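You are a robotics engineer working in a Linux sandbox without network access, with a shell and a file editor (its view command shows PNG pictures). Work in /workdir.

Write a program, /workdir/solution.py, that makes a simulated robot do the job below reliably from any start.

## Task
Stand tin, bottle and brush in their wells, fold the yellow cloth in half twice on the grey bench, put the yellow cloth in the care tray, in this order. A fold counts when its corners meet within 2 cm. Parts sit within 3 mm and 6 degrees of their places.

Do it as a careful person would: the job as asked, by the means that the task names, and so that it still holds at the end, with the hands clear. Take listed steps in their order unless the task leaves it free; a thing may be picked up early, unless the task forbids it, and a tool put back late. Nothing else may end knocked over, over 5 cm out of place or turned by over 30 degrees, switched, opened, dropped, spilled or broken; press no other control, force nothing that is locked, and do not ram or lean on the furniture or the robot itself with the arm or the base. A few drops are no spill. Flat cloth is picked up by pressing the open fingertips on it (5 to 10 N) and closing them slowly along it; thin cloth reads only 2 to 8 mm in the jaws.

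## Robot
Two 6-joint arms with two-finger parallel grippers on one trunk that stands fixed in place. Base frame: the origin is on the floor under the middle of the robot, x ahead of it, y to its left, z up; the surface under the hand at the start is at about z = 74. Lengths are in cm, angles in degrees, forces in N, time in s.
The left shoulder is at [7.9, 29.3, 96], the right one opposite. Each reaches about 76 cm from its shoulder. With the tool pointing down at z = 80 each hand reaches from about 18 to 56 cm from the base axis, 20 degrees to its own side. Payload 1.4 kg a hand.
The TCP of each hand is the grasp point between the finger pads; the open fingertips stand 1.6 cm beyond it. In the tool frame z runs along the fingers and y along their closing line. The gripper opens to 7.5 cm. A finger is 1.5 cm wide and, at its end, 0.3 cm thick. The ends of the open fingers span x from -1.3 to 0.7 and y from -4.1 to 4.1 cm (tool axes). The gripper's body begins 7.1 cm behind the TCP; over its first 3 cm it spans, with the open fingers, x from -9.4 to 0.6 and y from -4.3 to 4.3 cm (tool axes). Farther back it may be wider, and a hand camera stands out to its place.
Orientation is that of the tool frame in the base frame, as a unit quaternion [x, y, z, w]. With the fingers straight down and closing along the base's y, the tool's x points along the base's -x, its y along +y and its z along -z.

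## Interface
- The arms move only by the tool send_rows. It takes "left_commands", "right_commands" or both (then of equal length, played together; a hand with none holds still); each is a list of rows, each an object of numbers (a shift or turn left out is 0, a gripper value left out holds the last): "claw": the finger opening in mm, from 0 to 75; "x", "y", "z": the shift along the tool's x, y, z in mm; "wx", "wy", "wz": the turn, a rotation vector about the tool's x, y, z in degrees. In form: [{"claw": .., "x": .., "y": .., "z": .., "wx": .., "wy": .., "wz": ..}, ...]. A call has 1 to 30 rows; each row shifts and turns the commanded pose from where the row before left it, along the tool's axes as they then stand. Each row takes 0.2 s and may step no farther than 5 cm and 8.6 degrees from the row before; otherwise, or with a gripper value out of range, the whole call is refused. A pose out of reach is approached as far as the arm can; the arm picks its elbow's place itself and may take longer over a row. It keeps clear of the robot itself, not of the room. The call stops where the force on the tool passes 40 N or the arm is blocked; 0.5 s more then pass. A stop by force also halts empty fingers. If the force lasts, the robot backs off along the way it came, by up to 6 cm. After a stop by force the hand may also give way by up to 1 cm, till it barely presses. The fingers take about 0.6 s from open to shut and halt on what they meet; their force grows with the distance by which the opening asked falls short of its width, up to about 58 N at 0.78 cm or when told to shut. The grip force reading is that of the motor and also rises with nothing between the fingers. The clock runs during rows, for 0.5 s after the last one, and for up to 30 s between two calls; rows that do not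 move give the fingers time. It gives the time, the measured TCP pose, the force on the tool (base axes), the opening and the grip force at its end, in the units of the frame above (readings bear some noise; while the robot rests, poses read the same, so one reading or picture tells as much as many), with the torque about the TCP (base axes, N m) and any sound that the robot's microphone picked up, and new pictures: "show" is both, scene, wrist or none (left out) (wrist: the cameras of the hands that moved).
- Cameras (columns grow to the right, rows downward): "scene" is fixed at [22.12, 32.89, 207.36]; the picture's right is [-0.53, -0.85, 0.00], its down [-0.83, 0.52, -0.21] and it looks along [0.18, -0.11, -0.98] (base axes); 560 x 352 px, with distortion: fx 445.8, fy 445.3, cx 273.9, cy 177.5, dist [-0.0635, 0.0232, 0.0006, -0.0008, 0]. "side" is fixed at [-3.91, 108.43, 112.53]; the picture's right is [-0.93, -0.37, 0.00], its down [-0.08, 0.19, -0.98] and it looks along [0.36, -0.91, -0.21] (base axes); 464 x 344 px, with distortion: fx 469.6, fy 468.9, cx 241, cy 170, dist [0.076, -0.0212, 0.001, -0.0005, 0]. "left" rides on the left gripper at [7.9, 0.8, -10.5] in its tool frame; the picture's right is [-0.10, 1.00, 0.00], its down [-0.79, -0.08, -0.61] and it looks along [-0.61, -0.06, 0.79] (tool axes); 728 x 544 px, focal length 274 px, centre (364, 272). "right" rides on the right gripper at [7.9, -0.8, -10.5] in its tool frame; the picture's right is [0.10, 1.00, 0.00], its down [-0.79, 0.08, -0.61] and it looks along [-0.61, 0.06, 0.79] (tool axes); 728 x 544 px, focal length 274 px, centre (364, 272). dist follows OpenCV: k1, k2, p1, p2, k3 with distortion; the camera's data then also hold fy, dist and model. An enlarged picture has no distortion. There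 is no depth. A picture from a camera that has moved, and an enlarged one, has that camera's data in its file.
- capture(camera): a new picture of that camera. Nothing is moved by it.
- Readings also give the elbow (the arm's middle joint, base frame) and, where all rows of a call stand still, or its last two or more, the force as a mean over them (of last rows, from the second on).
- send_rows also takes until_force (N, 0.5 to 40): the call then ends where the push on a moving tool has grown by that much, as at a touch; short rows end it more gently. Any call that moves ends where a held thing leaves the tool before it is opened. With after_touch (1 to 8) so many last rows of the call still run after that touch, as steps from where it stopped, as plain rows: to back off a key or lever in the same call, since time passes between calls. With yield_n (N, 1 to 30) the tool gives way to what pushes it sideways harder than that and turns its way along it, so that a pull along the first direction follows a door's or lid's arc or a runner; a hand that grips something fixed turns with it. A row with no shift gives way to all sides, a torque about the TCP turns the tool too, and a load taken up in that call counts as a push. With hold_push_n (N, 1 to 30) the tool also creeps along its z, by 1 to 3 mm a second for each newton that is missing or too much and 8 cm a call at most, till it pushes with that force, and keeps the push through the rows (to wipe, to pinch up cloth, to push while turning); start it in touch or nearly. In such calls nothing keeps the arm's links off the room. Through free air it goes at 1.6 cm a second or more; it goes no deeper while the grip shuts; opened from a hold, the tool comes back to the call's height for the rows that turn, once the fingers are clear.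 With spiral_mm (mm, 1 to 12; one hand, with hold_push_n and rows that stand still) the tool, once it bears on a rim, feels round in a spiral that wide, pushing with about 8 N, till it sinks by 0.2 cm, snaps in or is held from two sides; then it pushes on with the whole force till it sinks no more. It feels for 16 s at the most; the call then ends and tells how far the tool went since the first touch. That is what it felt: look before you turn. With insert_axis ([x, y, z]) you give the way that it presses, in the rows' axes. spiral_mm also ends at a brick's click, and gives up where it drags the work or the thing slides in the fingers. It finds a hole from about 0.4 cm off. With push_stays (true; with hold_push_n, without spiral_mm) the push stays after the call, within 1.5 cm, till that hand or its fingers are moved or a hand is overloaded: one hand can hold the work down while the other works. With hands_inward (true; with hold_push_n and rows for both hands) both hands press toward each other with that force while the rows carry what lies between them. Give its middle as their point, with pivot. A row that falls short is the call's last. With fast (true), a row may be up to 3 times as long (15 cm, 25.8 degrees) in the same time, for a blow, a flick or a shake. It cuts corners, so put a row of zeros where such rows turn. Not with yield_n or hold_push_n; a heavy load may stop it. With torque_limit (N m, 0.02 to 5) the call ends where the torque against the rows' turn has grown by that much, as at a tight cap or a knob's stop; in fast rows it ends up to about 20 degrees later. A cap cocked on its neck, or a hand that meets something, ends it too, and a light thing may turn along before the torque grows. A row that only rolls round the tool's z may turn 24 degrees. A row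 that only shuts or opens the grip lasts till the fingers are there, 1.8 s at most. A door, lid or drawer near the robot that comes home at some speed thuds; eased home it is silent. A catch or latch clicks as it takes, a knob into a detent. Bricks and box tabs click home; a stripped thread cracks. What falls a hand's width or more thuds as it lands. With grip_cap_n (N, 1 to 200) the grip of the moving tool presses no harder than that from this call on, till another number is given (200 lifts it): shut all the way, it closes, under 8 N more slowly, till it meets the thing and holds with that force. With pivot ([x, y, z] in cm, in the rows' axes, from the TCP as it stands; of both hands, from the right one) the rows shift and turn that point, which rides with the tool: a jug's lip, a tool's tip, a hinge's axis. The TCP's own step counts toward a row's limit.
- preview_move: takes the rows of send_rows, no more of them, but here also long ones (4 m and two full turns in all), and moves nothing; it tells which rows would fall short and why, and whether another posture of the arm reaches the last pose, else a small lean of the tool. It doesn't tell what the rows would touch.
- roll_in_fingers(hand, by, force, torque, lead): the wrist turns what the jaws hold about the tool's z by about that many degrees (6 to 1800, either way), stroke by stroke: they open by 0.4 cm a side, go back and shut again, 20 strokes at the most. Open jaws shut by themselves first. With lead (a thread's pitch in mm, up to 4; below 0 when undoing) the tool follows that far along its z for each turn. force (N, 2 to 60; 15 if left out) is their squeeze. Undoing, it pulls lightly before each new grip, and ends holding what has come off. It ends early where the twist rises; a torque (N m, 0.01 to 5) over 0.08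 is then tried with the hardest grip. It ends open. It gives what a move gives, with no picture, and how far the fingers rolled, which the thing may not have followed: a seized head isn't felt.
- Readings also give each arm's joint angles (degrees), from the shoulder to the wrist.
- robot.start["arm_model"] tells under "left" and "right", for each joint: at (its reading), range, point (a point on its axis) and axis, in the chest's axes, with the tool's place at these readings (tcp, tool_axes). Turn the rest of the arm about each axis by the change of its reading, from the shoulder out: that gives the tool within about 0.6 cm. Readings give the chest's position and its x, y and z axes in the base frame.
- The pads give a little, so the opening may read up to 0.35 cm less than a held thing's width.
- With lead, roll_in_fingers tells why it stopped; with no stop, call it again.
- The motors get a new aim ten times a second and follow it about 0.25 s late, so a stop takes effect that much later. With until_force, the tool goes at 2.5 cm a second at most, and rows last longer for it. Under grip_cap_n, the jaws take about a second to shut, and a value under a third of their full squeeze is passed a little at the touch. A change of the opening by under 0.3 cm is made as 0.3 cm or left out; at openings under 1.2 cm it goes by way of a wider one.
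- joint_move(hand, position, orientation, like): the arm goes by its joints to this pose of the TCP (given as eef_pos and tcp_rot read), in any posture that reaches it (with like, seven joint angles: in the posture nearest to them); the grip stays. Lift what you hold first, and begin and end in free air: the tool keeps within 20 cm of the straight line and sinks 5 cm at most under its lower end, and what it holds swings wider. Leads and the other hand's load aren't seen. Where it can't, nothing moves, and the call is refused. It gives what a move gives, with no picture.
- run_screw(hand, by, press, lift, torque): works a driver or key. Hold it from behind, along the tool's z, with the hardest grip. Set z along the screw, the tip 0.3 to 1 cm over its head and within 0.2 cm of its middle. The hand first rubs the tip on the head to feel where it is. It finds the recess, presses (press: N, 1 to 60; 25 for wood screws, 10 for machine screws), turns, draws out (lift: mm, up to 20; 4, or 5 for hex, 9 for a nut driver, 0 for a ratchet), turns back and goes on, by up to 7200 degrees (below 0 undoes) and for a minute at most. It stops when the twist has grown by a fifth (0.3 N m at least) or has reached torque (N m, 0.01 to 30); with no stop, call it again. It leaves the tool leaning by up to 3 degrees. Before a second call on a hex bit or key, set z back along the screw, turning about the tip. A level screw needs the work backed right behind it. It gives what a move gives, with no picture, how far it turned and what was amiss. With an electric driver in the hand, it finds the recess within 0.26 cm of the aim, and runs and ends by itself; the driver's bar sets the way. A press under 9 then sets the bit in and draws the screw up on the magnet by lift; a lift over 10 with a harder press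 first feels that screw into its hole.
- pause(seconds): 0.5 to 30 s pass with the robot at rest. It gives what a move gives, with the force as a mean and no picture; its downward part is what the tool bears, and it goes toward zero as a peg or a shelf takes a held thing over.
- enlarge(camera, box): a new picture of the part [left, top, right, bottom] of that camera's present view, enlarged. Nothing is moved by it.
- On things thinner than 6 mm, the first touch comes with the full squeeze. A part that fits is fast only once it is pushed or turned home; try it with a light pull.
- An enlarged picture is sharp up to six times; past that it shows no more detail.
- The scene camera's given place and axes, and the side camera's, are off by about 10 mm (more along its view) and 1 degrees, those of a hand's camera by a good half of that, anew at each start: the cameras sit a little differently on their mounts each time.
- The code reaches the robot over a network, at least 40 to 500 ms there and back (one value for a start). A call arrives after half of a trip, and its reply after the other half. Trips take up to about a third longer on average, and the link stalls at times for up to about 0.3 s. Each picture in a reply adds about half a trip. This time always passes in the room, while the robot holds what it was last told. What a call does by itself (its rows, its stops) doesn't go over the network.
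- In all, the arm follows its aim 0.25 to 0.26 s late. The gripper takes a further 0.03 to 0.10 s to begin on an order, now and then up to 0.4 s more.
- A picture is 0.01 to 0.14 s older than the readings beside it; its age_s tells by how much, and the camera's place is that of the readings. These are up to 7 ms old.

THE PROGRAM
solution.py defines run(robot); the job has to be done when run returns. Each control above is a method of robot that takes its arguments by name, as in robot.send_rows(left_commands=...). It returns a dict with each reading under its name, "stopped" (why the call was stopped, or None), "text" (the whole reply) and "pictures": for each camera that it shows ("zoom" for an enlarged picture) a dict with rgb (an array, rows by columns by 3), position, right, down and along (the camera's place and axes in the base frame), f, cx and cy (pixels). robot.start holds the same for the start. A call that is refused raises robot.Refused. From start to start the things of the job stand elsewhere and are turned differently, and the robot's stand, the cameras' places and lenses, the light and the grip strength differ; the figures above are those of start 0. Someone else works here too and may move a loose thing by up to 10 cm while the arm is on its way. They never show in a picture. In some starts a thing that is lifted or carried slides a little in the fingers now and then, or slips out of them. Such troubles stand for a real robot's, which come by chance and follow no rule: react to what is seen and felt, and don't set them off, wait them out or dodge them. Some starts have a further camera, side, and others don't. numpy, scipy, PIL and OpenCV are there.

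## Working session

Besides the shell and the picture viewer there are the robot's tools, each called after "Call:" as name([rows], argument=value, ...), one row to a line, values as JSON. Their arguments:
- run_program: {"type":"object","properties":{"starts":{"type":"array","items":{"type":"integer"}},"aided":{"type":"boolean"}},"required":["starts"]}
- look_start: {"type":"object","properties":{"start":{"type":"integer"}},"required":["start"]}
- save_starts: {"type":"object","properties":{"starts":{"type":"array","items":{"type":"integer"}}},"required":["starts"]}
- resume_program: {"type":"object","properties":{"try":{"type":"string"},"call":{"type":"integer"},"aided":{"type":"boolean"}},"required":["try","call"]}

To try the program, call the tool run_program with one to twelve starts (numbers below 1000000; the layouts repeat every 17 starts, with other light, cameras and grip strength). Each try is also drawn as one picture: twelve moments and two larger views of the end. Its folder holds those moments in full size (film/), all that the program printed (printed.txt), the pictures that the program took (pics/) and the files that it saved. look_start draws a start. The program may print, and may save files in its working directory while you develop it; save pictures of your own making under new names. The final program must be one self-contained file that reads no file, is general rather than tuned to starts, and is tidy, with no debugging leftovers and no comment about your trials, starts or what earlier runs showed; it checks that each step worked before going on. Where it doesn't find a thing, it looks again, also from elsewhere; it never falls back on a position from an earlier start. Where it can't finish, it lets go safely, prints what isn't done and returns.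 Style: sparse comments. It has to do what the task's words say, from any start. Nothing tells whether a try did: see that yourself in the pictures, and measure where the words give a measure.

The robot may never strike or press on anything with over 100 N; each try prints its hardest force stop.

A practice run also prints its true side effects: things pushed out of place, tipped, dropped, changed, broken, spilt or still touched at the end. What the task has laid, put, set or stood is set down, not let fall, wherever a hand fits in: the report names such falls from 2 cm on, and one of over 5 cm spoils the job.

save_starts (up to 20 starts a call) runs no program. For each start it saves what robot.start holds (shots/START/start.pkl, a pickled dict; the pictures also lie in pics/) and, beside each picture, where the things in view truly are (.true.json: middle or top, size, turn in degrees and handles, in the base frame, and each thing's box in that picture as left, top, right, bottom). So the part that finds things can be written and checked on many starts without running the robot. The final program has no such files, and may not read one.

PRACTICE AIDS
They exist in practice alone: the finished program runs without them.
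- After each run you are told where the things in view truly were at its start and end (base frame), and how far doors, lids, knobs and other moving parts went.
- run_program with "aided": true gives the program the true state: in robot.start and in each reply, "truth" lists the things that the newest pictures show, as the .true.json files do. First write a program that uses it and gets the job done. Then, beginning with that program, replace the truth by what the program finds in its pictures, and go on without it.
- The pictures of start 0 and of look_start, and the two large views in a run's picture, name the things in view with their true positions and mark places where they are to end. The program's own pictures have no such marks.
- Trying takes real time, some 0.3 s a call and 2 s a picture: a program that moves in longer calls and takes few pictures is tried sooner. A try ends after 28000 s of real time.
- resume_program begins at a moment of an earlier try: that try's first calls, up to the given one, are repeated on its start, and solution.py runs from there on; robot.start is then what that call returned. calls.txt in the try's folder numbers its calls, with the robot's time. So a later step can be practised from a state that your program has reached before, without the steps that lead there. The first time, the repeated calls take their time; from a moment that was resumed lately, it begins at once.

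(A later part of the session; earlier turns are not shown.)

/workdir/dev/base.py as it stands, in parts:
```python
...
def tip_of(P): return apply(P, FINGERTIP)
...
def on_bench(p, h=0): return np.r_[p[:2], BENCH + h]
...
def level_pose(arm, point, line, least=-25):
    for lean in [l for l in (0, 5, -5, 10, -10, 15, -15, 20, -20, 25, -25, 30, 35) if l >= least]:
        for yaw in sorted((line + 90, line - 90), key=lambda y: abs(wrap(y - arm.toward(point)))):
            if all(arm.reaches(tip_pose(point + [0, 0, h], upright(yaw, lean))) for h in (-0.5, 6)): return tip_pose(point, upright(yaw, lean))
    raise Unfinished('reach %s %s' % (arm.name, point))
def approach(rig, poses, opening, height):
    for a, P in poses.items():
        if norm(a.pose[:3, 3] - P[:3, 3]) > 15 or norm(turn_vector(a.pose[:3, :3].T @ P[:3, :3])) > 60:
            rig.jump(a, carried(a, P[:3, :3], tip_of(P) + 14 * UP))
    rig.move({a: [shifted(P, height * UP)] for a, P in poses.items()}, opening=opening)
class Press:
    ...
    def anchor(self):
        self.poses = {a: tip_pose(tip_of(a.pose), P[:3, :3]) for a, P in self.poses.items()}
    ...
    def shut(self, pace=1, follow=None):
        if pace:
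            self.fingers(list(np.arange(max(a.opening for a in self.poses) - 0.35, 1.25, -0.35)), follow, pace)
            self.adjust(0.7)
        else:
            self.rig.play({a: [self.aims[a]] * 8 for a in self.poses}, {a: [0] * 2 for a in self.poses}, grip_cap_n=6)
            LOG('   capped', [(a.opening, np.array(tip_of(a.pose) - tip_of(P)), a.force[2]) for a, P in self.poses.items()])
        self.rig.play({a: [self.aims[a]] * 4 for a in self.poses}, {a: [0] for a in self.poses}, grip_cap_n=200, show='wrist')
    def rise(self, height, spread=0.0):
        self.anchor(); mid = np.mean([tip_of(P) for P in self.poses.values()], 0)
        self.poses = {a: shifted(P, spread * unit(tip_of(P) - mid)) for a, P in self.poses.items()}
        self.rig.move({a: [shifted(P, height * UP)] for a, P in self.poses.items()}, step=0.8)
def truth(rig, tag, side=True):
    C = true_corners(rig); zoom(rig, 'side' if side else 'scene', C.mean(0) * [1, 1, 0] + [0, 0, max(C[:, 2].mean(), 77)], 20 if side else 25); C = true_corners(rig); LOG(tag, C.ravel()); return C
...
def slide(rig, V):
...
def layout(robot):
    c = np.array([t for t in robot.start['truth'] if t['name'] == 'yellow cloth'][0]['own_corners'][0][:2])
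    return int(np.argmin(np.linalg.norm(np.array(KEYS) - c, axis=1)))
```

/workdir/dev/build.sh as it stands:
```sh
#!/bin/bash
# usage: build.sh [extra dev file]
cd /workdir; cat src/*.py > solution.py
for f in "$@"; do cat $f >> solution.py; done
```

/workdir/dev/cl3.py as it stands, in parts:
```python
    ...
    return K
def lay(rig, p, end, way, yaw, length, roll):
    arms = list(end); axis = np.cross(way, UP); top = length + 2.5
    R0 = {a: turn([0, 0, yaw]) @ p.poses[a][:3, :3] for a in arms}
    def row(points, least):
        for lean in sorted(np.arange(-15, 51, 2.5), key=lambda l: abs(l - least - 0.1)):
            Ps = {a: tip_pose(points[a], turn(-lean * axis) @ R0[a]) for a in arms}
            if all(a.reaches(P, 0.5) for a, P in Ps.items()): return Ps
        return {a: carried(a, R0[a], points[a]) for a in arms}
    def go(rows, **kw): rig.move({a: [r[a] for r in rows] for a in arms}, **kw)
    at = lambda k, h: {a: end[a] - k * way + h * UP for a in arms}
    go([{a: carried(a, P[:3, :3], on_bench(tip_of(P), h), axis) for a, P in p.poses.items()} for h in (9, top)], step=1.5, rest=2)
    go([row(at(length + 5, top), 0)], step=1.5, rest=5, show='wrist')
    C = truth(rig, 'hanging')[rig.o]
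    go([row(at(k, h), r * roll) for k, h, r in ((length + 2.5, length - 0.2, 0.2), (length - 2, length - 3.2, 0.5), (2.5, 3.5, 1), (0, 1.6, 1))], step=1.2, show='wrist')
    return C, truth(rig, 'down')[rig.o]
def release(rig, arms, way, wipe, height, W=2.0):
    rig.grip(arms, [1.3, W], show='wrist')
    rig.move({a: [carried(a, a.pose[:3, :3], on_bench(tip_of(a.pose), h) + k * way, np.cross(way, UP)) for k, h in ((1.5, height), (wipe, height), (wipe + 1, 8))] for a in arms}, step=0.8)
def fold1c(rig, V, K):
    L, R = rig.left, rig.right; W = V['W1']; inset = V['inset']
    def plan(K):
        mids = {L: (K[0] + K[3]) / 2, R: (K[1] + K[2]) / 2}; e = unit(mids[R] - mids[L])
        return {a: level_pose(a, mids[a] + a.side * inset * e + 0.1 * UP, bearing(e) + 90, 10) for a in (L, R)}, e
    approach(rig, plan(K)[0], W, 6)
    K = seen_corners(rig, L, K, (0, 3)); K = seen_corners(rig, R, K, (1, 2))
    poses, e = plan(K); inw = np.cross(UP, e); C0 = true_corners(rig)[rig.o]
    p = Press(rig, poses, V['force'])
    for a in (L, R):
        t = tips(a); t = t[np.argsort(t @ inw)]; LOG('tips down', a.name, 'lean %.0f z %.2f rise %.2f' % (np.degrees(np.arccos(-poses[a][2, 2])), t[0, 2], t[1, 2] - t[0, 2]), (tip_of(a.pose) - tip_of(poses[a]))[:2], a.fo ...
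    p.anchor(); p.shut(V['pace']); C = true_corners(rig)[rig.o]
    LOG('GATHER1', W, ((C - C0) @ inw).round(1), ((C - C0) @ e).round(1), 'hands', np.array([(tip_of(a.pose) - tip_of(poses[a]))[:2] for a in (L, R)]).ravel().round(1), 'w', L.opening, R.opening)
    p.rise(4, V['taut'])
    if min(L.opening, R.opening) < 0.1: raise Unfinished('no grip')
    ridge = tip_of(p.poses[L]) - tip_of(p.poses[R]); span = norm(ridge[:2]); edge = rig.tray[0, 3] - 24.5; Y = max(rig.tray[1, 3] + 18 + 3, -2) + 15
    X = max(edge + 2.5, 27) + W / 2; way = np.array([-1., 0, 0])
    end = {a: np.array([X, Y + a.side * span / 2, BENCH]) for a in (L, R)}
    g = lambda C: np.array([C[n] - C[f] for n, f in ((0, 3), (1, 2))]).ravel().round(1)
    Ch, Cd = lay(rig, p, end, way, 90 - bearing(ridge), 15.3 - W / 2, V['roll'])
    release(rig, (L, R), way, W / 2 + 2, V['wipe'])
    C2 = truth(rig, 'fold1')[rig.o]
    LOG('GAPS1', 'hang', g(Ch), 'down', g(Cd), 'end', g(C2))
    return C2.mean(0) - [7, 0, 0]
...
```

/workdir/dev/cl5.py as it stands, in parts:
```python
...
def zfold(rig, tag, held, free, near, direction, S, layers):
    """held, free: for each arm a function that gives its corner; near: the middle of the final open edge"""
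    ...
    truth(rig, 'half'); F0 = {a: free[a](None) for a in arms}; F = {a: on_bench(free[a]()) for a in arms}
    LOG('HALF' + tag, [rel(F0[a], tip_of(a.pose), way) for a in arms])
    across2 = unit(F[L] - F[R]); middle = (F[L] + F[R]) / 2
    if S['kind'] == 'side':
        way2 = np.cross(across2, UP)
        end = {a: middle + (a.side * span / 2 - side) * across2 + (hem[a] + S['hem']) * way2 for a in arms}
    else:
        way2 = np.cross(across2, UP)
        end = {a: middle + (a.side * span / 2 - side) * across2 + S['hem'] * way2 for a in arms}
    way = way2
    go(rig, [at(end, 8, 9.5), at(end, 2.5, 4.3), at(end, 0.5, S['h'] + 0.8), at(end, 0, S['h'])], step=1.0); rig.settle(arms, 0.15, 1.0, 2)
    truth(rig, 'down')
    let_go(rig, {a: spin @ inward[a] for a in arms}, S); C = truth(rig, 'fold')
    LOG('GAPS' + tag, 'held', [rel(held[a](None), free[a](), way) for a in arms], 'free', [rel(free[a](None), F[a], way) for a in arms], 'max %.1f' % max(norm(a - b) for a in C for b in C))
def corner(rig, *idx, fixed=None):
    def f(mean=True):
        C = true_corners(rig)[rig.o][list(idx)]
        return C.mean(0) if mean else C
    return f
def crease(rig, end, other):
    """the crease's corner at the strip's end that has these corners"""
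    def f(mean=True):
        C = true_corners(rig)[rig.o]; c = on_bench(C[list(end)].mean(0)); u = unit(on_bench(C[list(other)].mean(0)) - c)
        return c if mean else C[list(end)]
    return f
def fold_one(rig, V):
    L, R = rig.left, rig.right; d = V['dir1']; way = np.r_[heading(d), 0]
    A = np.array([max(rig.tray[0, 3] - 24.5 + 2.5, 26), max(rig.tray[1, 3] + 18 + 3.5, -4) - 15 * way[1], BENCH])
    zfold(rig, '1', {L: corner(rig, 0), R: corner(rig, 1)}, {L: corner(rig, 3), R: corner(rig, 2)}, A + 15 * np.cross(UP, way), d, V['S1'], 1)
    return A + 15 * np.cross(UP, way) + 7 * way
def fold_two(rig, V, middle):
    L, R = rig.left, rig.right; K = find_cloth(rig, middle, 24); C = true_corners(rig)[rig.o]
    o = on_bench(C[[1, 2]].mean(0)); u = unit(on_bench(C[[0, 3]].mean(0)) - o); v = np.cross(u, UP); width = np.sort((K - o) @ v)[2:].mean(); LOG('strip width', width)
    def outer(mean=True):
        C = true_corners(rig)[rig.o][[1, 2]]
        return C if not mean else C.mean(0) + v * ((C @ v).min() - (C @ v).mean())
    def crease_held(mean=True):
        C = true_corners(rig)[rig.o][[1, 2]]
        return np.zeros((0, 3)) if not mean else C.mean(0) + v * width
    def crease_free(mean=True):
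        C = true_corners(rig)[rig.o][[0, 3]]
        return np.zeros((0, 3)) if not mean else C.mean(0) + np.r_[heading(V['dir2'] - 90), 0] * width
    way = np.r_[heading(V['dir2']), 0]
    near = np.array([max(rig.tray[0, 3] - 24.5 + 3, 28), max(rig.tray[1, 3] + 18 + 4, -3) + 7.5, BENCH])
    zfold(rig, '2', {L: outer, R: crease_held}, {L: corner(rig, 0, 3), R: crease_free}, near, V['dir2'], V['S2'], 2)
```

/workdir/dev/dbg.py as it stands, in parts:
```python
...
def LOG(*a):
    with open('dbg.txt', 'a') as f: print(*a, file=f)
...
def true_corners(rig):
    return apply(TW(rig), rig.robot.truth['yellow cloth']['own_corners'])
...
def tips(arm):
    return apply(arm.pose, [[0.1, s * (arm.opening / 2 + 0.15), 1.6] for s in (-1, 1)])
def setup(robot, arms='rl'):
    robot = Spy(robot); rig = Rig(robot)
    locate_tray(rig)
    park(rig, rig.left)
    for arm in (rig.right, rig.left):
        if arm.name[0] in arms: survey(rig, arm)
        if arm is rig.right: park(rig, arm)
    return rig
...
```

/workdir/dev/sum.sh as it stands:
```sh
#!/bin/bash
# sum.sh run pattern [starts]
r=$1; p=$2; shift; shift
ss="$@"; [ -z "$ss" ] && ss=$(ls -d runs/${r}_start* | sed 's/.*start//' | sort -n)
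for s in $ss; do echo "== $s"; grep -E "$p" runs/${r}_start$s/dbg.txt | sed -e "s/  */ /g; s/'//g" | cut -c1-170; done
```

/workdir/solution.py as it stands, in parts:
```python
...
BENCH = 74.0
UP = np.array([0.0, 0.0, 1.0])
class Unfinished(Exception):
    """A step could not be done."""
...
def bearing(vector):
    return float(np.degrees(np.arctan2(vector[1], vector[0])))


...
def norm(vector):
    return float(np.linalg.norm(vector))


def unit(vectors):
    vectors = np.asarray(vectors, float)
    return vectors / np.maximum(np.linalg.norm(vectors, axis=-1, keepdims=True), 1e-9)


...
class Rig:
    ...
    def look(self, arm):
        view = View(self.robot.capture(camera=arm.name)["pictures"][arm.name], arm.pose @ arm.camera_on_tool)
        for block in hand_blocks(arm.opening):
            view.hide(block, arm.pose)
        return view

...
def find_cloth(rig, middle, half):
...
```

View /workdir/t.png

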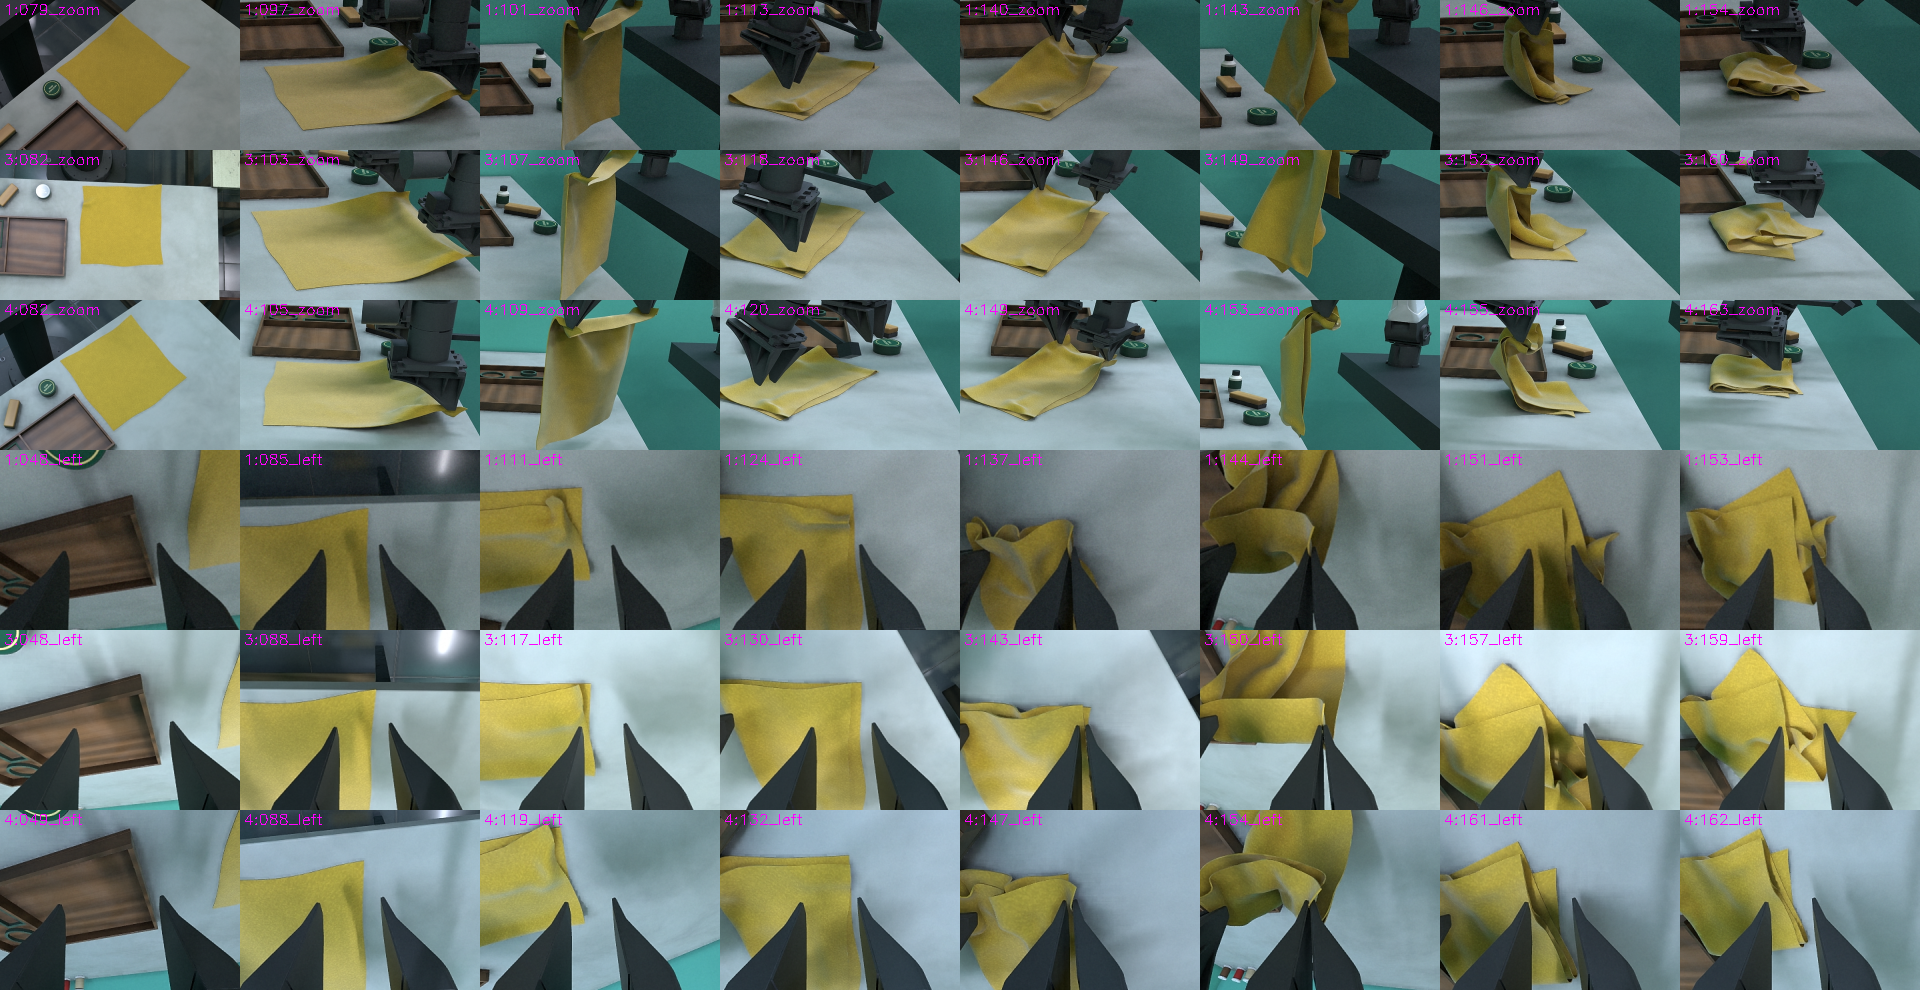

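```bash
cd /workdir && python3 - <<'EOF'
s = open('dev/cl3.py').read()
lay = s[s.index('def lay('):s.index('def fold1c')]
t = open('dev/cl5.py').read()
t = t[:t.index('def crease(')]
t = t.replace("+ S['hem'] * way2 for a in arms}\n    way = way2", "+ S['hem'][a is R] * way2 for a in arms}\n    way = way2")
open('dev/cl6.py', 'w').write(t + lay + '''
def fold_one(rig, V):
    L, R = rig.left, rig.right; way = np.array([1., 0, 0])
    A = np.array([max(rig.tray[0, 3] - 24.5 + 3, 28), max(rig.tray[1, 3] + 18 + 3.5, -2), BENCH])
    zfold(rig, '1', {L: corner(rig, 0), R: corner(rig, 1)}, {L: corner(rig, 3), R: corner(rig, 2)}, A + 15 * np.cross(UP, way), 0, V['S1'], 1)
    return A + 15 * np.cross(UP, way) + 7 * way
def fold_two(rig, V, middle):
    L = rig.left; K = find_cloth(rig, middle, 24); W = V['W2']; order = [0, 3, 1, 2]
    C0 = true_corners(rig)[rig.o][order]; left, right = on_bench(C0[:2].mean(0)), on_bench(C0[2:].mean(0)); e = unit(right - left); inw = np.cross(UP, e)
    P = level_pose(L, (left + right) / 2 + V['at'] * inw + 0.3 * UP, bearing(e))
    approach(rig, {L: P}, W, 7); rig.look(L)
    p = Press(rig, {L: P}, V['force'])
    t = tips(L); t = t[np.argsort(t @ e)]; LOG('tips down', L.name, 'z %.2f rise %.2f' % (t[0, 2], t[1, 2] - t[0, 2]), (tip_of(L.pose) - tip_of(P))[:2], L.force, L.torque)
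    p.anchor(); p.shut(V['pace']); C = truth(rig, 'gather')[rig.o][order]
    LOG('GATHER2', ((C - C0) @ e).round(1), ((C - C0) @ inw).round(1), 'hand', (tip_of(L.pose) - tip_of(P))[:2].round(1), 'w', L.opening)
    p.rise(4)
    if L.opening < 0.1: raise Unfinished('no grip')
    way = np.array([0, -1., 0])
    end = np.array([max(rig.tray[0, 3] - 24.5 + 4, 28) + V['at'], max(rig.tray[1, 3] + 18 + 4, -3) + W / 2, BENCH])
    Ch, Cd = lay(rig, p, {L: end}, way, -bearing(inw), 15.3 - W / 2, 30)
    release(rig, (L,), way, W / 2 + 2, 2.0); C = truth(rig, 'fold2')[rig.o]
    g = lambda C, ax: (C[order][:, ax] - C[:, ax].mean()).round(1).tolist()
    LOG('GAPS2', 'hang z', g(Ch, 2), 'x', g(Ch, 0), 'end y', g(C, 1), 'x', g(C, 0), 'z', g(C, 2), 'max %.1f' % max(norm(a - b) for a in C for b in C))
''')
EOF
cat > dev/x13.py <<'EOF'
@guarded
def run(robot):
    k = layout(robot); rig = setup(robot)
    S1 = dict(kind='end', depth=3.7, gap=(0.7, -0.6)[k // 6 % 2], rise=(0.12, 0.0)[k // 6 % 2], follow=1, inset=3.0, force=7, pace=1, hem=(3.0, 2.4), h=1.8, open=4.0, rfollow=1, leans=(10, 15, 20, 25, 30, 35))
    if k >= 6: S1['depth'] = 4.6; S1['hem'] = (3.6, 3.2)
    V = dict(S1=S1, W2=7.4, at=(3.0, 5.0, 7.0)[k % 3], force=(6, 12)[k // 3 % 2], pace=2); LOG('V', V)
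    slide(rig, V)
    fold_two(rig, V, fold_one(rig, V))
EOF
bash dev/build.sh dev/dbg.py dev/base.py dev/cl6.py dev/x13.py; python3 -m pyflakes solution.py 2>/dev/null | head
```

```text
(no output)
```

Call:
run_program(starts=[0,1,2,3,4,5,6,7,8,9,10,11], aided=true)

```text
start 0: the program ran to its end; ended at 200 s after 142 calls; force stops 0; side effects: none; picture: runs/021_start0/film.png
truly, at the start (base frame, cm): green wax tin middle [28.4, 0.7, 75.2], turned -108.0 degrees; wooden polishing brush middle [29.3, -17.4, 75.4], turned 47.0 degrees; leather cream bottle middle [30.2, -25.4, 77.4], turned -87.0 degrees; yellow cloth middle [41.6, 27.6, 74.1], its own corners [[28.5, 45.5, 74.1], [23.9, 15.6, 74.1], [53.9, 10.4, 74.1], [58.4, 40.3, 74.1]], 100% lying open; grey bench top [63.8, 0.3, 74.0], turned -90.0 degrees; care tray top [47.5, -7.0, 74.6], turned -90.0 degrees; wooden care tray middle [47.5, -14.2, 75.2], turned -90.0 degrees
truly, at the end (base frame, cm): green wax tin middle [28.4, 0.7, 75.2], turned -108.0 degrees; wooden polishing brush middle [29.3, -17.4, 75.4], turned 47.0 degrees; leather cream bottle middle [30.2, -25.4, 77.4], turned -87.0 degrees; yellow cloth middle [33.7, 16.3, 75.3], its own corners [[24.9, 20.7, 75.0], [27.7, 19.2, 74.8], [27.7, 20.2, 74.1], [25.9, 20.3, 75.1]], 24% lying open; grey bench top [63.8, 0.3, 74.0], turned -90.0 degrees; care tray top [47.5, -7.0, 74.6], turned -90.0 degrees; wooden care tray middle [47.5, -14.2, 75.2], turned -90.0 degrees

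start 1: the program ran to its end; ended at 184 s after 124 calls; force stops 0; side effects: ck cloth is still touched; picture: runs/021_start1/film.png
truly, at the start (base frame, cm): green wax tin middle [38.7, -9.0, 75.2], turned -86.0 degrees; wooden polishing brush middle [40.3, -30.0, 75.4], turned 2.0 degrees; leather cream bottle middle [38.3, -39.3, 77.4], turned -66.0 degrees; yellow cloth middle [53.2, 15.3, 74.1], its own corners [[37.3, 30.7, 74.1], [37.8, 0.5, 74.1], [68.2, 0.4, 74.1], [67.6, 30.7, 74.1]], 100% lying open; grey bench top [73.7, -9.7, 74.0], turned -90.0 degrees; care tray top [57.5, -17.0, 74.6], turned -90.0 degrees; wooden care tray middle [57.5, -24.2, 75.2], turned -90.0 degrees
truly, at the end (base frame, cm): green wax tin middle [38.7, -9.0, 75.2], turned -86.0 degrees; wooden polishing brush middle [40.3, -30.0, 75.4], turned 2.0 degrees; leather cream bottle middle [38.3, -39.3, 77.4], turned -66.0 degrees; yellow cloth middle [43.5, 6.3, 75.1], its own corners [[35.6, 12.2, 75.4], [35.8, 11.4, 74.1], [35.8, 14.2, 74.1], [36.0, 12.1, 74.5]], 25% lying open; grey bench top [73.7, -9.7, 74.0], turned -90.0 degrees; care tray top [57.5, -17.0, 74.6], turned -90.0 degrees; wooden care tray middle [57.5, -24.2, 75.2], turned -90.0 degrees; rolled leather strap middle [55.0, 20.3, 48.1], turned -90.0 degrees

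start 2: the program ran to its end; ended at 217 s after 129 calls; force stops 0; side effects: none; picture: runs/021_start2/film.png
truly, at the start (base frame, cm): green wax tin middle [35.9, -5.9, 75.2], turned -87.0 degrees; wooden polishing brush middle [34.9, -18.1, 75.4], turned 150.0 degrees; leather cream bottle middle [33.8, -34.1, 77.4], turned -108.0 degrees; yellow cloth middle [53.1, 21.5, 74.1], its own corners [[38.0, 37.8, 74.1], [36.9, 7.5, 74.1], [67.3, 5.8, 74.1], [68.4, 36.1, 74.1]], 100% lying open; grey bench top [68.7, -4.7, 74.0], turned -90.0 degrees; care tray top [52.5, -12.0, 74.6], turned -90.0 degrees; wooden care tray middle [52.5, -19.2, 75.2], turned -90.0 degrees
truly, at the end (base frame, cm): green wax tin middle [35.9, -5.9, 75.2], turned -87.0 degrees; wooden polishing brush middle [34.9, -18.1, 75.4], turned 150.0 degrees; leather cream bottle middle [33.8, -34.1, 77.4], turned -108.0 degrees; yellow cloth middle [39.8, 11.1, 74.8], its own corners [[31.9, 17.4, 75.2], [39.8, 13.1, 74.1], [32.1, 17.9, 74.1], [32.3, 17.9, 74.3]], 26% lying open; grey bench top [68.7, -4.7, 74.0], turned -90.0 degrees; care tray top [52.5, -12.0, 74.6], turned -90.0 degrees; wooden care tray middle [52.5, -19.2, 75.2], turned -90.0 degrees; brown mailer front wall middle [48.5, -4.7, 47.1], turned to 0.0 degrees (shut 90.0, open 0.0); brown mailer right front ear middle [48.6, -15.6, 47.1], turned to -0.0 degrees (shut 90.0, open 0.0); brown mailer right outer wall middle [57.0, -16.7, 47.1], turned to -0.0 degrees (shut 90.0, open 0.0)
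truly, parts that move: brown mailer right front ear turns from 90 (shut) to 0 (open) degrees: -0 at the start, -0 to -0 on the way, -0 at the end; brown mailer front wall turns from 90 (shut) to 0 (open) degrees: 0 at the start, 0 to 0 on the way, 0 at the end; brown mailer right outer wall turns from 90 (shut) to 0 (open) degrees: -0 at the start, -0 to -0 on the way, -0 at the end

start 3: the program ran to its end; ended at 203 s after 133 calls; force stops 0; side effects: none; picture: runs/021_start3/film.png
truly, at the start (base frame, cm): green wax tin middle [37.1, -15.5, 75.2], turned -101.0 degrees; wooden polishing brush middle [39.1, -28.6, 75.4], turned -126.0 degrees; leather cream bottle middle [42.6, -36.1, 77.4], turned -73.0 degrees; yellow cloth middle [54.0, 18.8, 74.1], its own corners [[37.0, 33.1, 74.1], [39.7, 2.9, 74.1], [70.0, 5.0, 74.1], [67.3, 35.2, 74.1]], 100% lying open; grey bench top [73.7, -9.7, 74.0], turned -90.0 degrees; care tray top [57.5, -17.0, 74.6], turned -90.0 degrees; wooden care tray middle [57.5, -24.2, 75.2], turned -90.0 degrees
truly, at the end (base frame, cm): green wax tin middle [37.1, -15.5, 75.2], turned -101.0 degrees; wooden polishing brush middle [39.1, -28.6, 75.4], turned -126.0 degrees; leather cream bottle middle [42.6, -36.1, 77.4], turned -73.0 degrees; yellow cloth middle [42.4, 9.4, 74.7], its own corners [[32.9, 13.9, 74.2], [34.5, 13.8, 74.1], [34.7, 16.8, 74.1], [34.5, 14.9, 74.4]], 27% lying open; grey bench top [73.7, -9.7, 74.0], turned -90.0 degrees; care tray top [57.5, -17.0, 74.6], turned -90.0 degrees; wooden care tray middle [57.5, -24.2, 75.2], turned -90.0 degrees

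start 4: the program ran to its end; ended at 205 s after 131 calls; force stops 0; side effects: ck cloth is still touched; picture: runs/021_start4/film.png
truly, at the start (base frame, cm): green wax tin middle [39.8, -11.7, 75.2], turned -80.0 degrees; wooden polishing brush middle [40.3, -25.4, 75.4], turned -136.0 degrees; leather cream bottle middle [42.4, -36.7, 77.4], turned -73.0 degrees; yellow cloth middle [53.2, 19.4, 74.1], its own corners [[37.5, 35.1, 74.1], [37.6, 4.8, 74.1], [67.9, 4.3, 74.1], [67.9, 34.5, 74.1]], 100% lying open; grey bench top [73.7, -9.7, 74.0], turned -90.0 degrees; care tray top [57.5, -17.0, 74.6], turned -90.0 degrees; wooden care tray middle [57.5, -24.2, 75.2], turned -90.0 degrees
truly, at the end (base frame, cm): green wax tin middle [39.8, -11.7, 75.2], turned -80.0 degrees; wooden polishing brush middle [40.3, -25.4, 75.4], turned -136.0 degrees; leather cream bottle middle [42.4, -36.7, 77.4], turned -73.0 degrees; yellow cloth middle [44.1, 7.2, 74.9], its own corners [[35.8, 13.9, 74.2], [36.4, 11.7, 74.1], [37.3, 15.0, 74.1], [36.9, 13.8, 74.3]], 25% lying open; grey bench top [73.7, -9.7, 74.0], turned -90.0 degrees; care tray top [57.5, -17.0, 74.6], turned -90.0 degrees; wooden care tray middle [57.5, -24.2, 75.2], turned -90.0 degrees; rolled leather strap middle [55.0, 20.3, 48.1], turned -90.0 degrees

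start 5: the program ran to its end; ended at 178 s after 133 calls; force stops 0; side effects: none; picture: runs/021_start5/film.png
truly, at the start (base frame, cm): green wax tin middle [39.3, -16.3, 75.2], turned -105.0 degrees; wooden polishing brush middle [40.0, -29.9, 75.4], turned 47.0 degrees; leather cream bottle middle [40.9, -39.4, 77.4], turned -84.0 degrees; yellow cloth middle [54.2, 11.4, 74.1], its own corners [[38.5, 27.0, 74.1], [38.6, -3.2, 74.1], [69.0, -3.7, 74.1], [68.9, 26.6, 74.1]], 100% lying open; grey bench top [73.7, -9.7, 74.0], turned -90.0 degrees; care tray top [57.5, -17.0, 74.6], turned -90.0 degrees
truly, at the end (base frame, cm): green wax tin middle [39.3, -16.3, 75.2], turned -105.0 degrees; wooden polishing brush middle [40.0, -29.9, 75.4], turned 47.0 degrees; leather cream bottle middle [40.9, -39.4, 77.4], turned -84.0 degrees; yellow cloth middle [43.3, 4.1, 74.8], its own corners [[34.4, 8.2, 74.1], [37.5, 9.0, 74.8], [36.9, 13.0, 74.1], [36.8, 11.0, 74.7]], 28% lying open; grey bench top [73.7, -9.7, 74.0], turned -90.0 degrees; care tray top [57.5, -17.0, 74.6], turned -90.0 degrees; wooden care tray middle [57.5, -24.2, 75.2], turned -90.0 degrees; rolled leather strap middle [55.0, 20.3, 48.1], turned -90.0 degrees

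start 6: the program ran to its end; ended at 201 s after 125 calls; force stops 0; side effects: none; picture: runs/021_start6/film.png
truly, at the start (base frame, cm): green wax tin middle [35.3, -5.2, 75.2], turned -113.0 degrees; wooden polishing brush middle [34.1, -18.5, 75.4], turned -114.0 degrees; leather cream bottle middle [36.0, -28.0, 77.4], turned -86.0 degrees; yellow cloth middle [53.0, 25.0, 74.1], its own corners [[33.6, 35.8, 74.1], [42.0, 6.7, 74.1], [71.3, 14.5, 74.1], [63.0, 43.6, 74.1]], 100% lying open; grey bench top [68.8, 0.3, 74.0], turned -90.0 degrees; care tray top [52.5, -7.0, 74.6], turned -90.0 degrees; wooden care tray middle [52.5, -14.2, 75.2], turned -90.0 degrees
truly, at the end (base frame, cm): green wax tin middle [35.3, -5.2, 75.2], turned -113.0 degrees; wooden polishing brush middle [34.1, -18.5, 75.4], turned -114.0 degrees; leather cream bottle middle [36.0, -28.0, 77.4], turned -86.0 degrees; yellow cloth middle [37.7, 17.1, 75.3], its own corners [[29.9, 23.1, 74.4], [35.4, 19.9, 74.3], [27.0, 21.6, 74.1], [32.6, 24.8, 75.4]], 27% lying open; grey bench top [68.8, 0.3, 74.0], turned -90.0 degrees; care tray top [52.5, -7.0, 74.6], turned -90.0 degrees; wooden care tray middle [52.5, -14.2, 75.2], turned -90.0 degrees

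start 7: the program ran to its end; ended at 171 s after 126 calls; force stops 0; side effects: none; picture: runs/021_start7/film.png
truly, at the start (base frame, cm): green wax tin middle [39.6, -16.5, 75.2], turned -90.0 degrees; wooden polishing brush middle [39.1, -28.1, 75.4], turned 129.0 degrees; leather cream bottle middle [39.2, -36.9, 77.4], turned -101.0 degrees; yellow cloth middle [55.9, 14.1, 74.1], its own corners [[36.8, 25.4, 74.1], [44.4, -3.9, 74.1], [74.0, 3.2, 74.1], [66.4, 32.5, 74.1]], 100% lying open; grey bench top [73.7, -9.7, 74.0], turned -90.0 degrees; care tray top [57.5, -17.0, 74.6], turned -90.0 degrees
truly, at the end (base frame, cm): green wax tin middle [39.6, -16.5, 75.2], turned -90.0 degrees; wooden polishing brush middle [39.1, -28.1, 75.4], turned 129.0 degrees; leather cream bottle middle [39.2, -36.9, 77.4], turned -101.0 degrees; yellow cloth middle [43.0, 4.9, 74.7], its own corners [[35.0, 11.1, 74.7], [36.9, 8.4, 74.1], [35.8, 13.0, 74.1], [35.5, 11.4, 74.3]], 26% lying open; grey bench top [73.7, -9.7, 74.0], turned -90.0 degrees; care tray top [57.5, -17.0, 74.6], turned -90.0 degrees; wooden care tray middle [57.5, -24.2, 75.2], turned -90.0 degrees

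start 8: the program ran to its end; ended at 211 s after 129 calls; force stops 0; side effects: none; picture: runs/021_start8/film.png
truly, at the start (base frame, cm): green wax tin middle [38.9, -13.2, 75.2], turned -73.0 degrees; wooden polishing brush middle [37.7, -28.7, 75.4], turned -7.0 degrees; leather cream bottle middle [41.9, -38.1, 77.4], turned -104.0 degrees; yellow cloth middle [50.4, 15.3, 74.1], its own corners [[33.3, 29.5, 74.1], [36.2, -0.6, 74.1], [66.5, 1.6, 74.1], [63.7, 31.7, 74.1]], 100% lying open; grey bench top [73.7, -9.7, 74.0], turned -90.0 degrees; care tray top [57.5, -17.0, 74.6], turned -90.0 degrees; wooden care tray middle [57.5, -24.2, 75.2], turned -90.0 degrees
truly, at the end (base frame, cm): green wax tin middle [38.9, -13.2, 75.2], turned -73.0 degrees; wooden polishing brush middle [37.7, -28.7, 75.4], turned -7.0 degrees; leather cream bottle middle [41.9, -38.1, 77.4], turned -104.0 degrees; yellow cloth middle [43.8, 6.8, 74.7], its own corners [[37.8, 14.9, 74.2], [41.2, 11.7, 75.4], [38.9, 14.9, 74.1], [39.7, 16.5, 74.1]], 27% lying open; grey bench top [73.7, -9.7, 74.0], turned -90.0 degrees; care tray top [57.5, -17.0, 74.6], turned -90.0 degrees; wooden care tray middle [57.5, -24.2, 75.2], turned -90.0 degrees

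start 9: the program ran to its end; ended at 213 s after 129 calls; force stops 0; side effects: none; picture: runs/021_start9/film.png
truly, at the start (base frame, cm): green wax tin middle [27.8, -16.7, 75.2], turned -108.0 degrees; wooden polishing brush middle [30.3, -30.4, 75.4], turned 147.0 degrees; leather cream bottle middle [28.3, -40.7, 77.4], turned -88.0 degrees; yellow cloth middle [46.8, 11.5, 74.1], its own corners [[34.3, 29.8, 74.1], [28.7, 0.1, 74.1], [58.5, -6.1, 74.1], [64.0, 23.6, 74.1]], 100% lying open; grey bench top [63.7, -14.7, 74.0], turned -90.0 degrees; care tray top [47.5, -22.0, 74.6], turned -90.0 degrees; wooden care tray middle [47.5, -29.2, 75.2], turned -90.0 degrees
truly, at the end (base frame, cm): green wax tin middle [27.8, -16.7, 75.2], turned -108.0 degrees; wooden polishing brush middle [30.3, -30.4, 75.4], turned 147.0 degrees; leather cream bottle middle [28.3, -40.7, 77.4], turned -88.0 degrees; yellow cloth middle [32.7, 9.9, 75.1], its own corners [[22.9, 12.1, 74.3], [28.3, 13.7, 74.1], [25.2, 15.6, 74.1], [21.6, 11.9, 74.1]], 25% lying open; grey bench top [63.7, -14.7, 74.0], turned -90.0 degrees; care tray top [47.5, -22.0, 74.6], turned -90.0 degrees; wooden care tray middle [47.5, -29.2, 75.2], turned -90.0 degrees; rolled leather strap middle [45.0, 15.3, 48.1], turned -90.0 degrees

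start 10: the program ran to its end; ended at 205 s after 134 calls; force stops 0; side effects: none; picture: runs/021_start10/film.png
truly, at the start (base frame, cm): green wax tin middle [32.2, -11.1, 75.2], turned -94.0 degrees; wooden polishing brush middle [33.9, -24.1, 75.4], turned 65.0 degrees; leather cream bottle middle [33.9, -32.2, 77.4], turned -118.0 degrees; yellow cloth middle [47.7, 21.5, 74.1], its own corners [[38.1, 41.4, 74.1], [28.2, 12.8, 74.1], [56.7, 2.4, 74.1], [66.6, 31.0, 74.1]], 100% lying open; grey bench top [68.7, -4.7, 74.0], turned -90.0 degrees; care tray top [52.5, -12.0, 74.6], turned -90.0 degrees; wooden care tray middle [52.5, -19.2, 75.2], turned -90.0 degrees
truly, at the end (base frame, cm): green wax tin middle [32.2, -11.1, 75.2], turned -94.0 degrees; wooden polishing brush middle [33.9, -24.1, 75.4], turned 65.0 degrees; leather cream bottle middle [33.9, -32.2, 77.4], turned -118.0 degrees; yellow cloth middle [38.6, 11.1, 74.6], its own corners [[31.9, 19.1, 74.4], [31.2, 16.4, 75.0], [32.3, 19.8, 74.2], [33.0, 18.9, 74.3]], 27% lying open; grey bench top [68.7, -4.7, 74.0], turned -90.0 degrees; care tray top [52.5, -12.0, 74.6], turned -90.0 degrees; wooden care tray middle [52.5, -19.2, 75.2], turned -90.0 degrees; brown mailer front wall middle [48.5, -4.7, 47.1], turned to 0.0 degrees (shut 90.0, open 0.0)
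truly, parts that move: brown mailer front wall turns from 90 (shut) to 0 (open) degrees: 0 at the start, 0 to 0 on the way, 0 at the end

start 11: the program ran to its end; ended at 203 s after 132 calls; force stops 0; side effects: none; picture: runs/021_start11/film.png
truly, at the start (base frame, cm): green wax tin middle [40.8, -14.8, 75.2], turned -110.0 degrees; wooden polishing brush middle [39.9, -28.7, 75.4], turned -38.0 degrees; leather cream bottle middle [39.5, -38.2, 77.4], turned -64.0 degrees; yellow cloth middle [56.2, 13.7, 74.1], its own corners [[39.7, 28.5, 74.1], [41.4, -1.7, 74.1], [71.8, -0.5, 74.1], [70.0, 29.7, 74.1]], 100% lying open; grey bench top [73.7, -9.7, 74.0], turned -90.0 degrees; care tray top [57.5, -17.0, 74.6], turned -90.0 degrees; wooden care tray middle [57.5, -24.2, 75.2], turned -90.0 degrees
truly, at the end (base frame, cm): green wax tin middle [40.8, -14.8, 75.2], turned -110.0 degrees; wooden polishing brush middle [39.9, -28.7, 75.4], turned -38.0 degrees; leather cream bottle middle [39.5, -38.2, 77.4], turned -64.0 degrees; yellow cloth middle [42.9, 2.2, 74.7], its own corners [[36.1, 10.2, 74.4], [37.4, 5.2, 74.3], [34.6, 8.3, 74.1], [38.1, 11.3, 74.1]], 27% lying open; grey bench top [73.7, -9.7, 74.0], turned -90.0 degrees; care tray top [57.5, -17.0, 74.6], turned -90.0 degrees; wooden care tray middle [57.5, -24.2, 75.2], turned -90.0 degrees; rolled leather strap middle [55.0, 20.3, 48.1], turned -90.0 degrees
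```

```bash
cd /workdir && bash dev/sum.sh 021 "GAPS|TAKE|GATHER|HANG|UNFIN|STOP|Error" | sed 's/, / /g'
```

```text
== 0
TAKE1 0 w 0.05 0.29 [[0.1 2.3 5.3] [0.0 -2.1 3.9]]
TAKE1 1 w 0.22 0.22 [[-1.2 1.8 6.0] [-0.5 -2.8 2.0]]
HANG1 [[0.2 -0.5 5.1] [2.0 -3.8 6.5]]
GAPS1 held [[0.3 0.4 1.4] [0.2 0.5 0.3]] free [[0.6 -0.1 0.1] [-1.5 -0.1 0.1]] max 26.6
GATHER2 [ 3.7 4. -2.4 -1.3] [-2.7 -2.4 -1. -0.6] hand [-0.1 0.1] w 0.34
GAPS2 hang z [1.0 1.4 0.7 -3.0] x [-1.2 -0.3 0.4 1.1] end y [0.6 0.2 -0.9 0.1] x [-1.6 -0.6 1.1 1.2] z [0.2 0.3 0.0 -0.7] max 3.2
== 1
TAKE1 0 w 0.22 0.21 [[0.3 2.9 4.2] [-0.7 -2.5 3.4]]
HANG1 [[-2.0 2.6 3.4] [-1.9 -2.1 2.4]]
GAPS1 held [[-0.1 -0.5 0.4] [0.8 0.5 0.6]] free [[0.6 0.0 0.1] [-0.3 -0.1 0.1]] max 30.2
GATHER2 [ 3.5 3.7 -3.2 -2.1] [-1.2 -1.3 -0.4 -0.4] hand [-0. -0.] w 0.36
UNFINISHED reach2 left [42.57 -6.22 82. ]
== 2
TAKE1 0 w 0.23 0.25 [[-0.2 2.1 4.2] [-0.5 -2.7 3.4]]
HANG1 [[1.9 3.0 3.4] [-0.8 -2.8 2.2]]
GAPS1 held [[-0.2 -0.8 1.3] [1.3 0.6 0.8]] free [[0.3 -0.1 0.1] [-0.7 -0.1 0.1]] max 30.3
GATHER2 [ 3.3 3.3 -3.2 -2.7] [-1.1 -1. -0.6 -0.4] hand [-0.2 -0.1] w 0.34
GAPS2 hang z [0.6 -0.2 0.6 -0.9] x [-1.4 -0.6 1.8 0.2] end y [0.8 1.3 -3.4 1.3] x [-2.1 -1.7 5.8 -1.9] z [0.8 -0.1 -0.3 -0.3] max 9.1
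== 3
TAKE1 0 w 0.22 0.22 [[0.0 2.7 3.9] [-0.4 -2.6 3.7]]
HANG1 [[-2.0 2.8 3.6] [-0.4 -1.6 2.0]]
GAPS1 held [[0.0 -0.3 0.5] [1.0 0.5 0.6]] free [[0.6 -0.1 0.1] [-0.2 -0.1 0.1]] max 30.3
GATHER2 [ 5.3 5.6 -4. -3. ] [-3.9 -3.9 -1.3 -1. ] hand [-0.1 -0.1] w 0.36
GAPS2 hang z [1.5 0.4 0.0 -2.0] x [-1.3 0.2 0.9 0.1] end y [-0.9 0.0 -1.1 1.9] x [-1.3 0.4 0.3 0.6] z [0.0 0.2 -0.1 -0.1] max 3.4
== 4
TAKE1 0 w 0.26 0.22 [[0.3 3.0 4.0] [-0.4 -2.6 3.5]]
HANG1 [[-0.5 3.7 4.0] [0.1 -1.7 2.1]]
GAPS1 held [[-0.2 -0.3 0.7] [0.6 0.4 0.8]] free [[0.1 0.0 0.1] [-0.1 -0.0 0.1]] max 30.3
GATHER2 [ 2.8 2.8 -3.6 -2.9] [-0.5 -0.4 -0.8 -0.6] hand [-0.1 0. ] w 0.31
UNFINISHED reach2 left [39.88 -3.91 82. ]
== 5
TAKE1 0 w 0.29 0.29 [[0.2 2.8 3.9] [-0.2 -2.5 3.5]]
HANG1 [[-2.1 2.6 3.6] [-0.2 -2.2 2.3]]
GAPS1 held [[-0.2 -0.6 0.5] [1.0 0.3 0.7]] free [[0.0 0.0 0.1] [-0.5 -0.1 0.1]] max 30.3
GATHER2 [ 5.3 5.4 -3.1 -2.2] [-2.2 -2.4 -0.1 0.3] hand [0.1 0. ] w 0.32
GAPS2 hang z [0.6 0.2 0.4 -1.3] x [0.9 -0.4 0.3 -0.8] end y [-2.1 0.7 -1.3 2.7] x [-2.0 0.4 1.1 0.5] z [-0.3 0.3 0.4 -0.3] max 5.4
== 6
TAKE1 0 w 0.2 0.2 [[0.2 2.6 5.0] [-1.0 -2.9 2.3]]
HANG1 [[-1.6 2.4 3.6] [-0.8 -3.5 3.6]]
GAPS1 held [[1.1 0.0 0.4] [3.3 0.3 0.3]] free [[0.6 0.1 0.1] [-1.2 0.2 0.1]] max 30.3
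GATHER2 [ 4.8 2.6 -3.7 -3.7] [-4. -1.5 -1.7 -1.9] hand [-0.4 0.1] w 0.54
GAPS2 hang z [0.8 -2.2 0.2 1.0] x [-2.0 2.1 4.2 -4.3] end y [0.8 2.4 -2.5 -0.7] x [-1.3 1.4 4.2 -4.2] z [-0.1 0.9 -0.2 -0.5] max 8.6
== 7
TAKE1 0 w 0.2 0.22 [[0.1 2.3 5.0] [-1.0 -2.6 2.0]]
HANG1 [[-1.2 2.6 3.4] [-1.0 -3.3 3.6]]
GAPS1 held [[0.9 0.2 0.7] [1.1 0.8 0.3]] free [[0.4 -0.1 0.1] [-0.6 -0.2 0.1]] max 30.5
GATHER2 [ 3. 3.1 -3. -2.2] [-0.7 -0.7 -1. -0.7] hand [ 0.2 -0. ] w 0.29
GAPS2 hang z [0.1 0.3 0.5 -1.0] x [0.6 -0.2 0.3 -0.6] end y [0.1 0.4 -2.6 2.0] x [-0.8 -0.3 1.1 -0.0] z [0.4 0.0 -0.2 -0.2] max 4.7
== 8
TAKE1 0 w 0.19 0.2 [[0.2 2.5 4.7] [-0.5 -2.7 2.2]]
HANG1 [[0.9 2.3 3.5] [-0.8 -3.4 4.3]]
GAPS1 held [[0.5 -0.3 0.9] [3.3 0.5 0.3]] free [[0.7 -0.1 0.1] [-0.9 0.0 0.1]] max 30.2
GATHER2 [ 2. 1.4 -2.3 -1.7] [0.5 0.5 1. 0.9] hand [-0.1 -0.2] w 0.27
GAPS2 hang z [-0.2 -0.2 0.8 -0.2] x [-0.4 -0.2 1.2 -0.6] end y [0.4 2.0 -2.8 0.4] x [-1.6 0.3 1.8 -0.5] z [-0.2 -0.4 1.0 -0.4] max 5.2
== 9
TAKE1 0 w 0.17 0.19 [[0.3 2.4 4.9] [-1.5 -2.6 4.4]]
HANG1 [[0.6 1.1 3.2] [-0.5 -5.0 5.1]]
GAPS1 held [[1.9 -0.1 0.2] [0.6 1.2 0.3]] free [[0.6 -0.3 0.1] [-0.9 -0.2 0.1]] max 30.2
GATHER2 [ 4.2 4.3 -4. -3.2] [-3.2 -2.5 -1.8 -1.9] hand [-0.3 0.1] w 0.63
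GAPS2 hang z [0.3 2.3 -1.1 -1.5] x [-0.6 -1.4 3.1 -1.1] end y [-1.3 -1.5 0.5 2.3] x [-1.6 -2.9 3.8 0.7] z [0.2 -0.0 -0.0 -0.0] max 6.9
== 10
TAKE1 0 w 0.18 0.22 [[0.1 2.4 4.8] [-1.2 -2.6 2.4]]
HANG1 [[-0.0 2.9 3.7] [-0.2 -2.9 3.7]]
GAPS1 held [[0.3 -0.0 0.7] [2.9 1.0 0.3]] free [[0.5 -0.0 0.1] [-0.7 0.0 0.1]] max 30.3
GATHER2 [ 2.5 2.7 -2.9 -3. ] [ 0. 0.1 0.1 -0.4] hand [-0.1 0. ] w 0.3
GAPS2 hang z [0.3 0.3 0.7 -1.2] x [-0.1 0.8 -0.3 -0.4] end y [0.6 0.3 -2.1 1.2] x [-0.2 0.9 -0.9 0.2] z [-0.1 -0.2 0.5 -0.3] max 3.7
== 11
TAKE1 0 w 0.18 0.2 [[-0.1 2.4 5.0] [-1.1 -2.6 2.4]]
HANG1 [[1.1 2.2 3.5] [-2.3 -2.9 4.1]]
GAPS1 held [[-0.2 -0.2 1.2] [3.1 0.7 0.3]] free [[0.5 -0.0 0.1] [-0.5 -0.1 0.1]] max 30.3
GATHER2 [ 2.4 2.6 -2.7 -2.4] [0.8 0.7 0.4 0.5] hand [ 0.1 -0.1] w 0.4
GAPS2 hang z [-0.6 -0.9 1.0 0.6] x [1.5 1.7 -0.7 -2.5] end y [1.5 2.5 -3.6 -0.4] x [-0.4 1.6 0.8 -2.0] z [0.2 -0.1 0.1 -0.1] max 6.1
```

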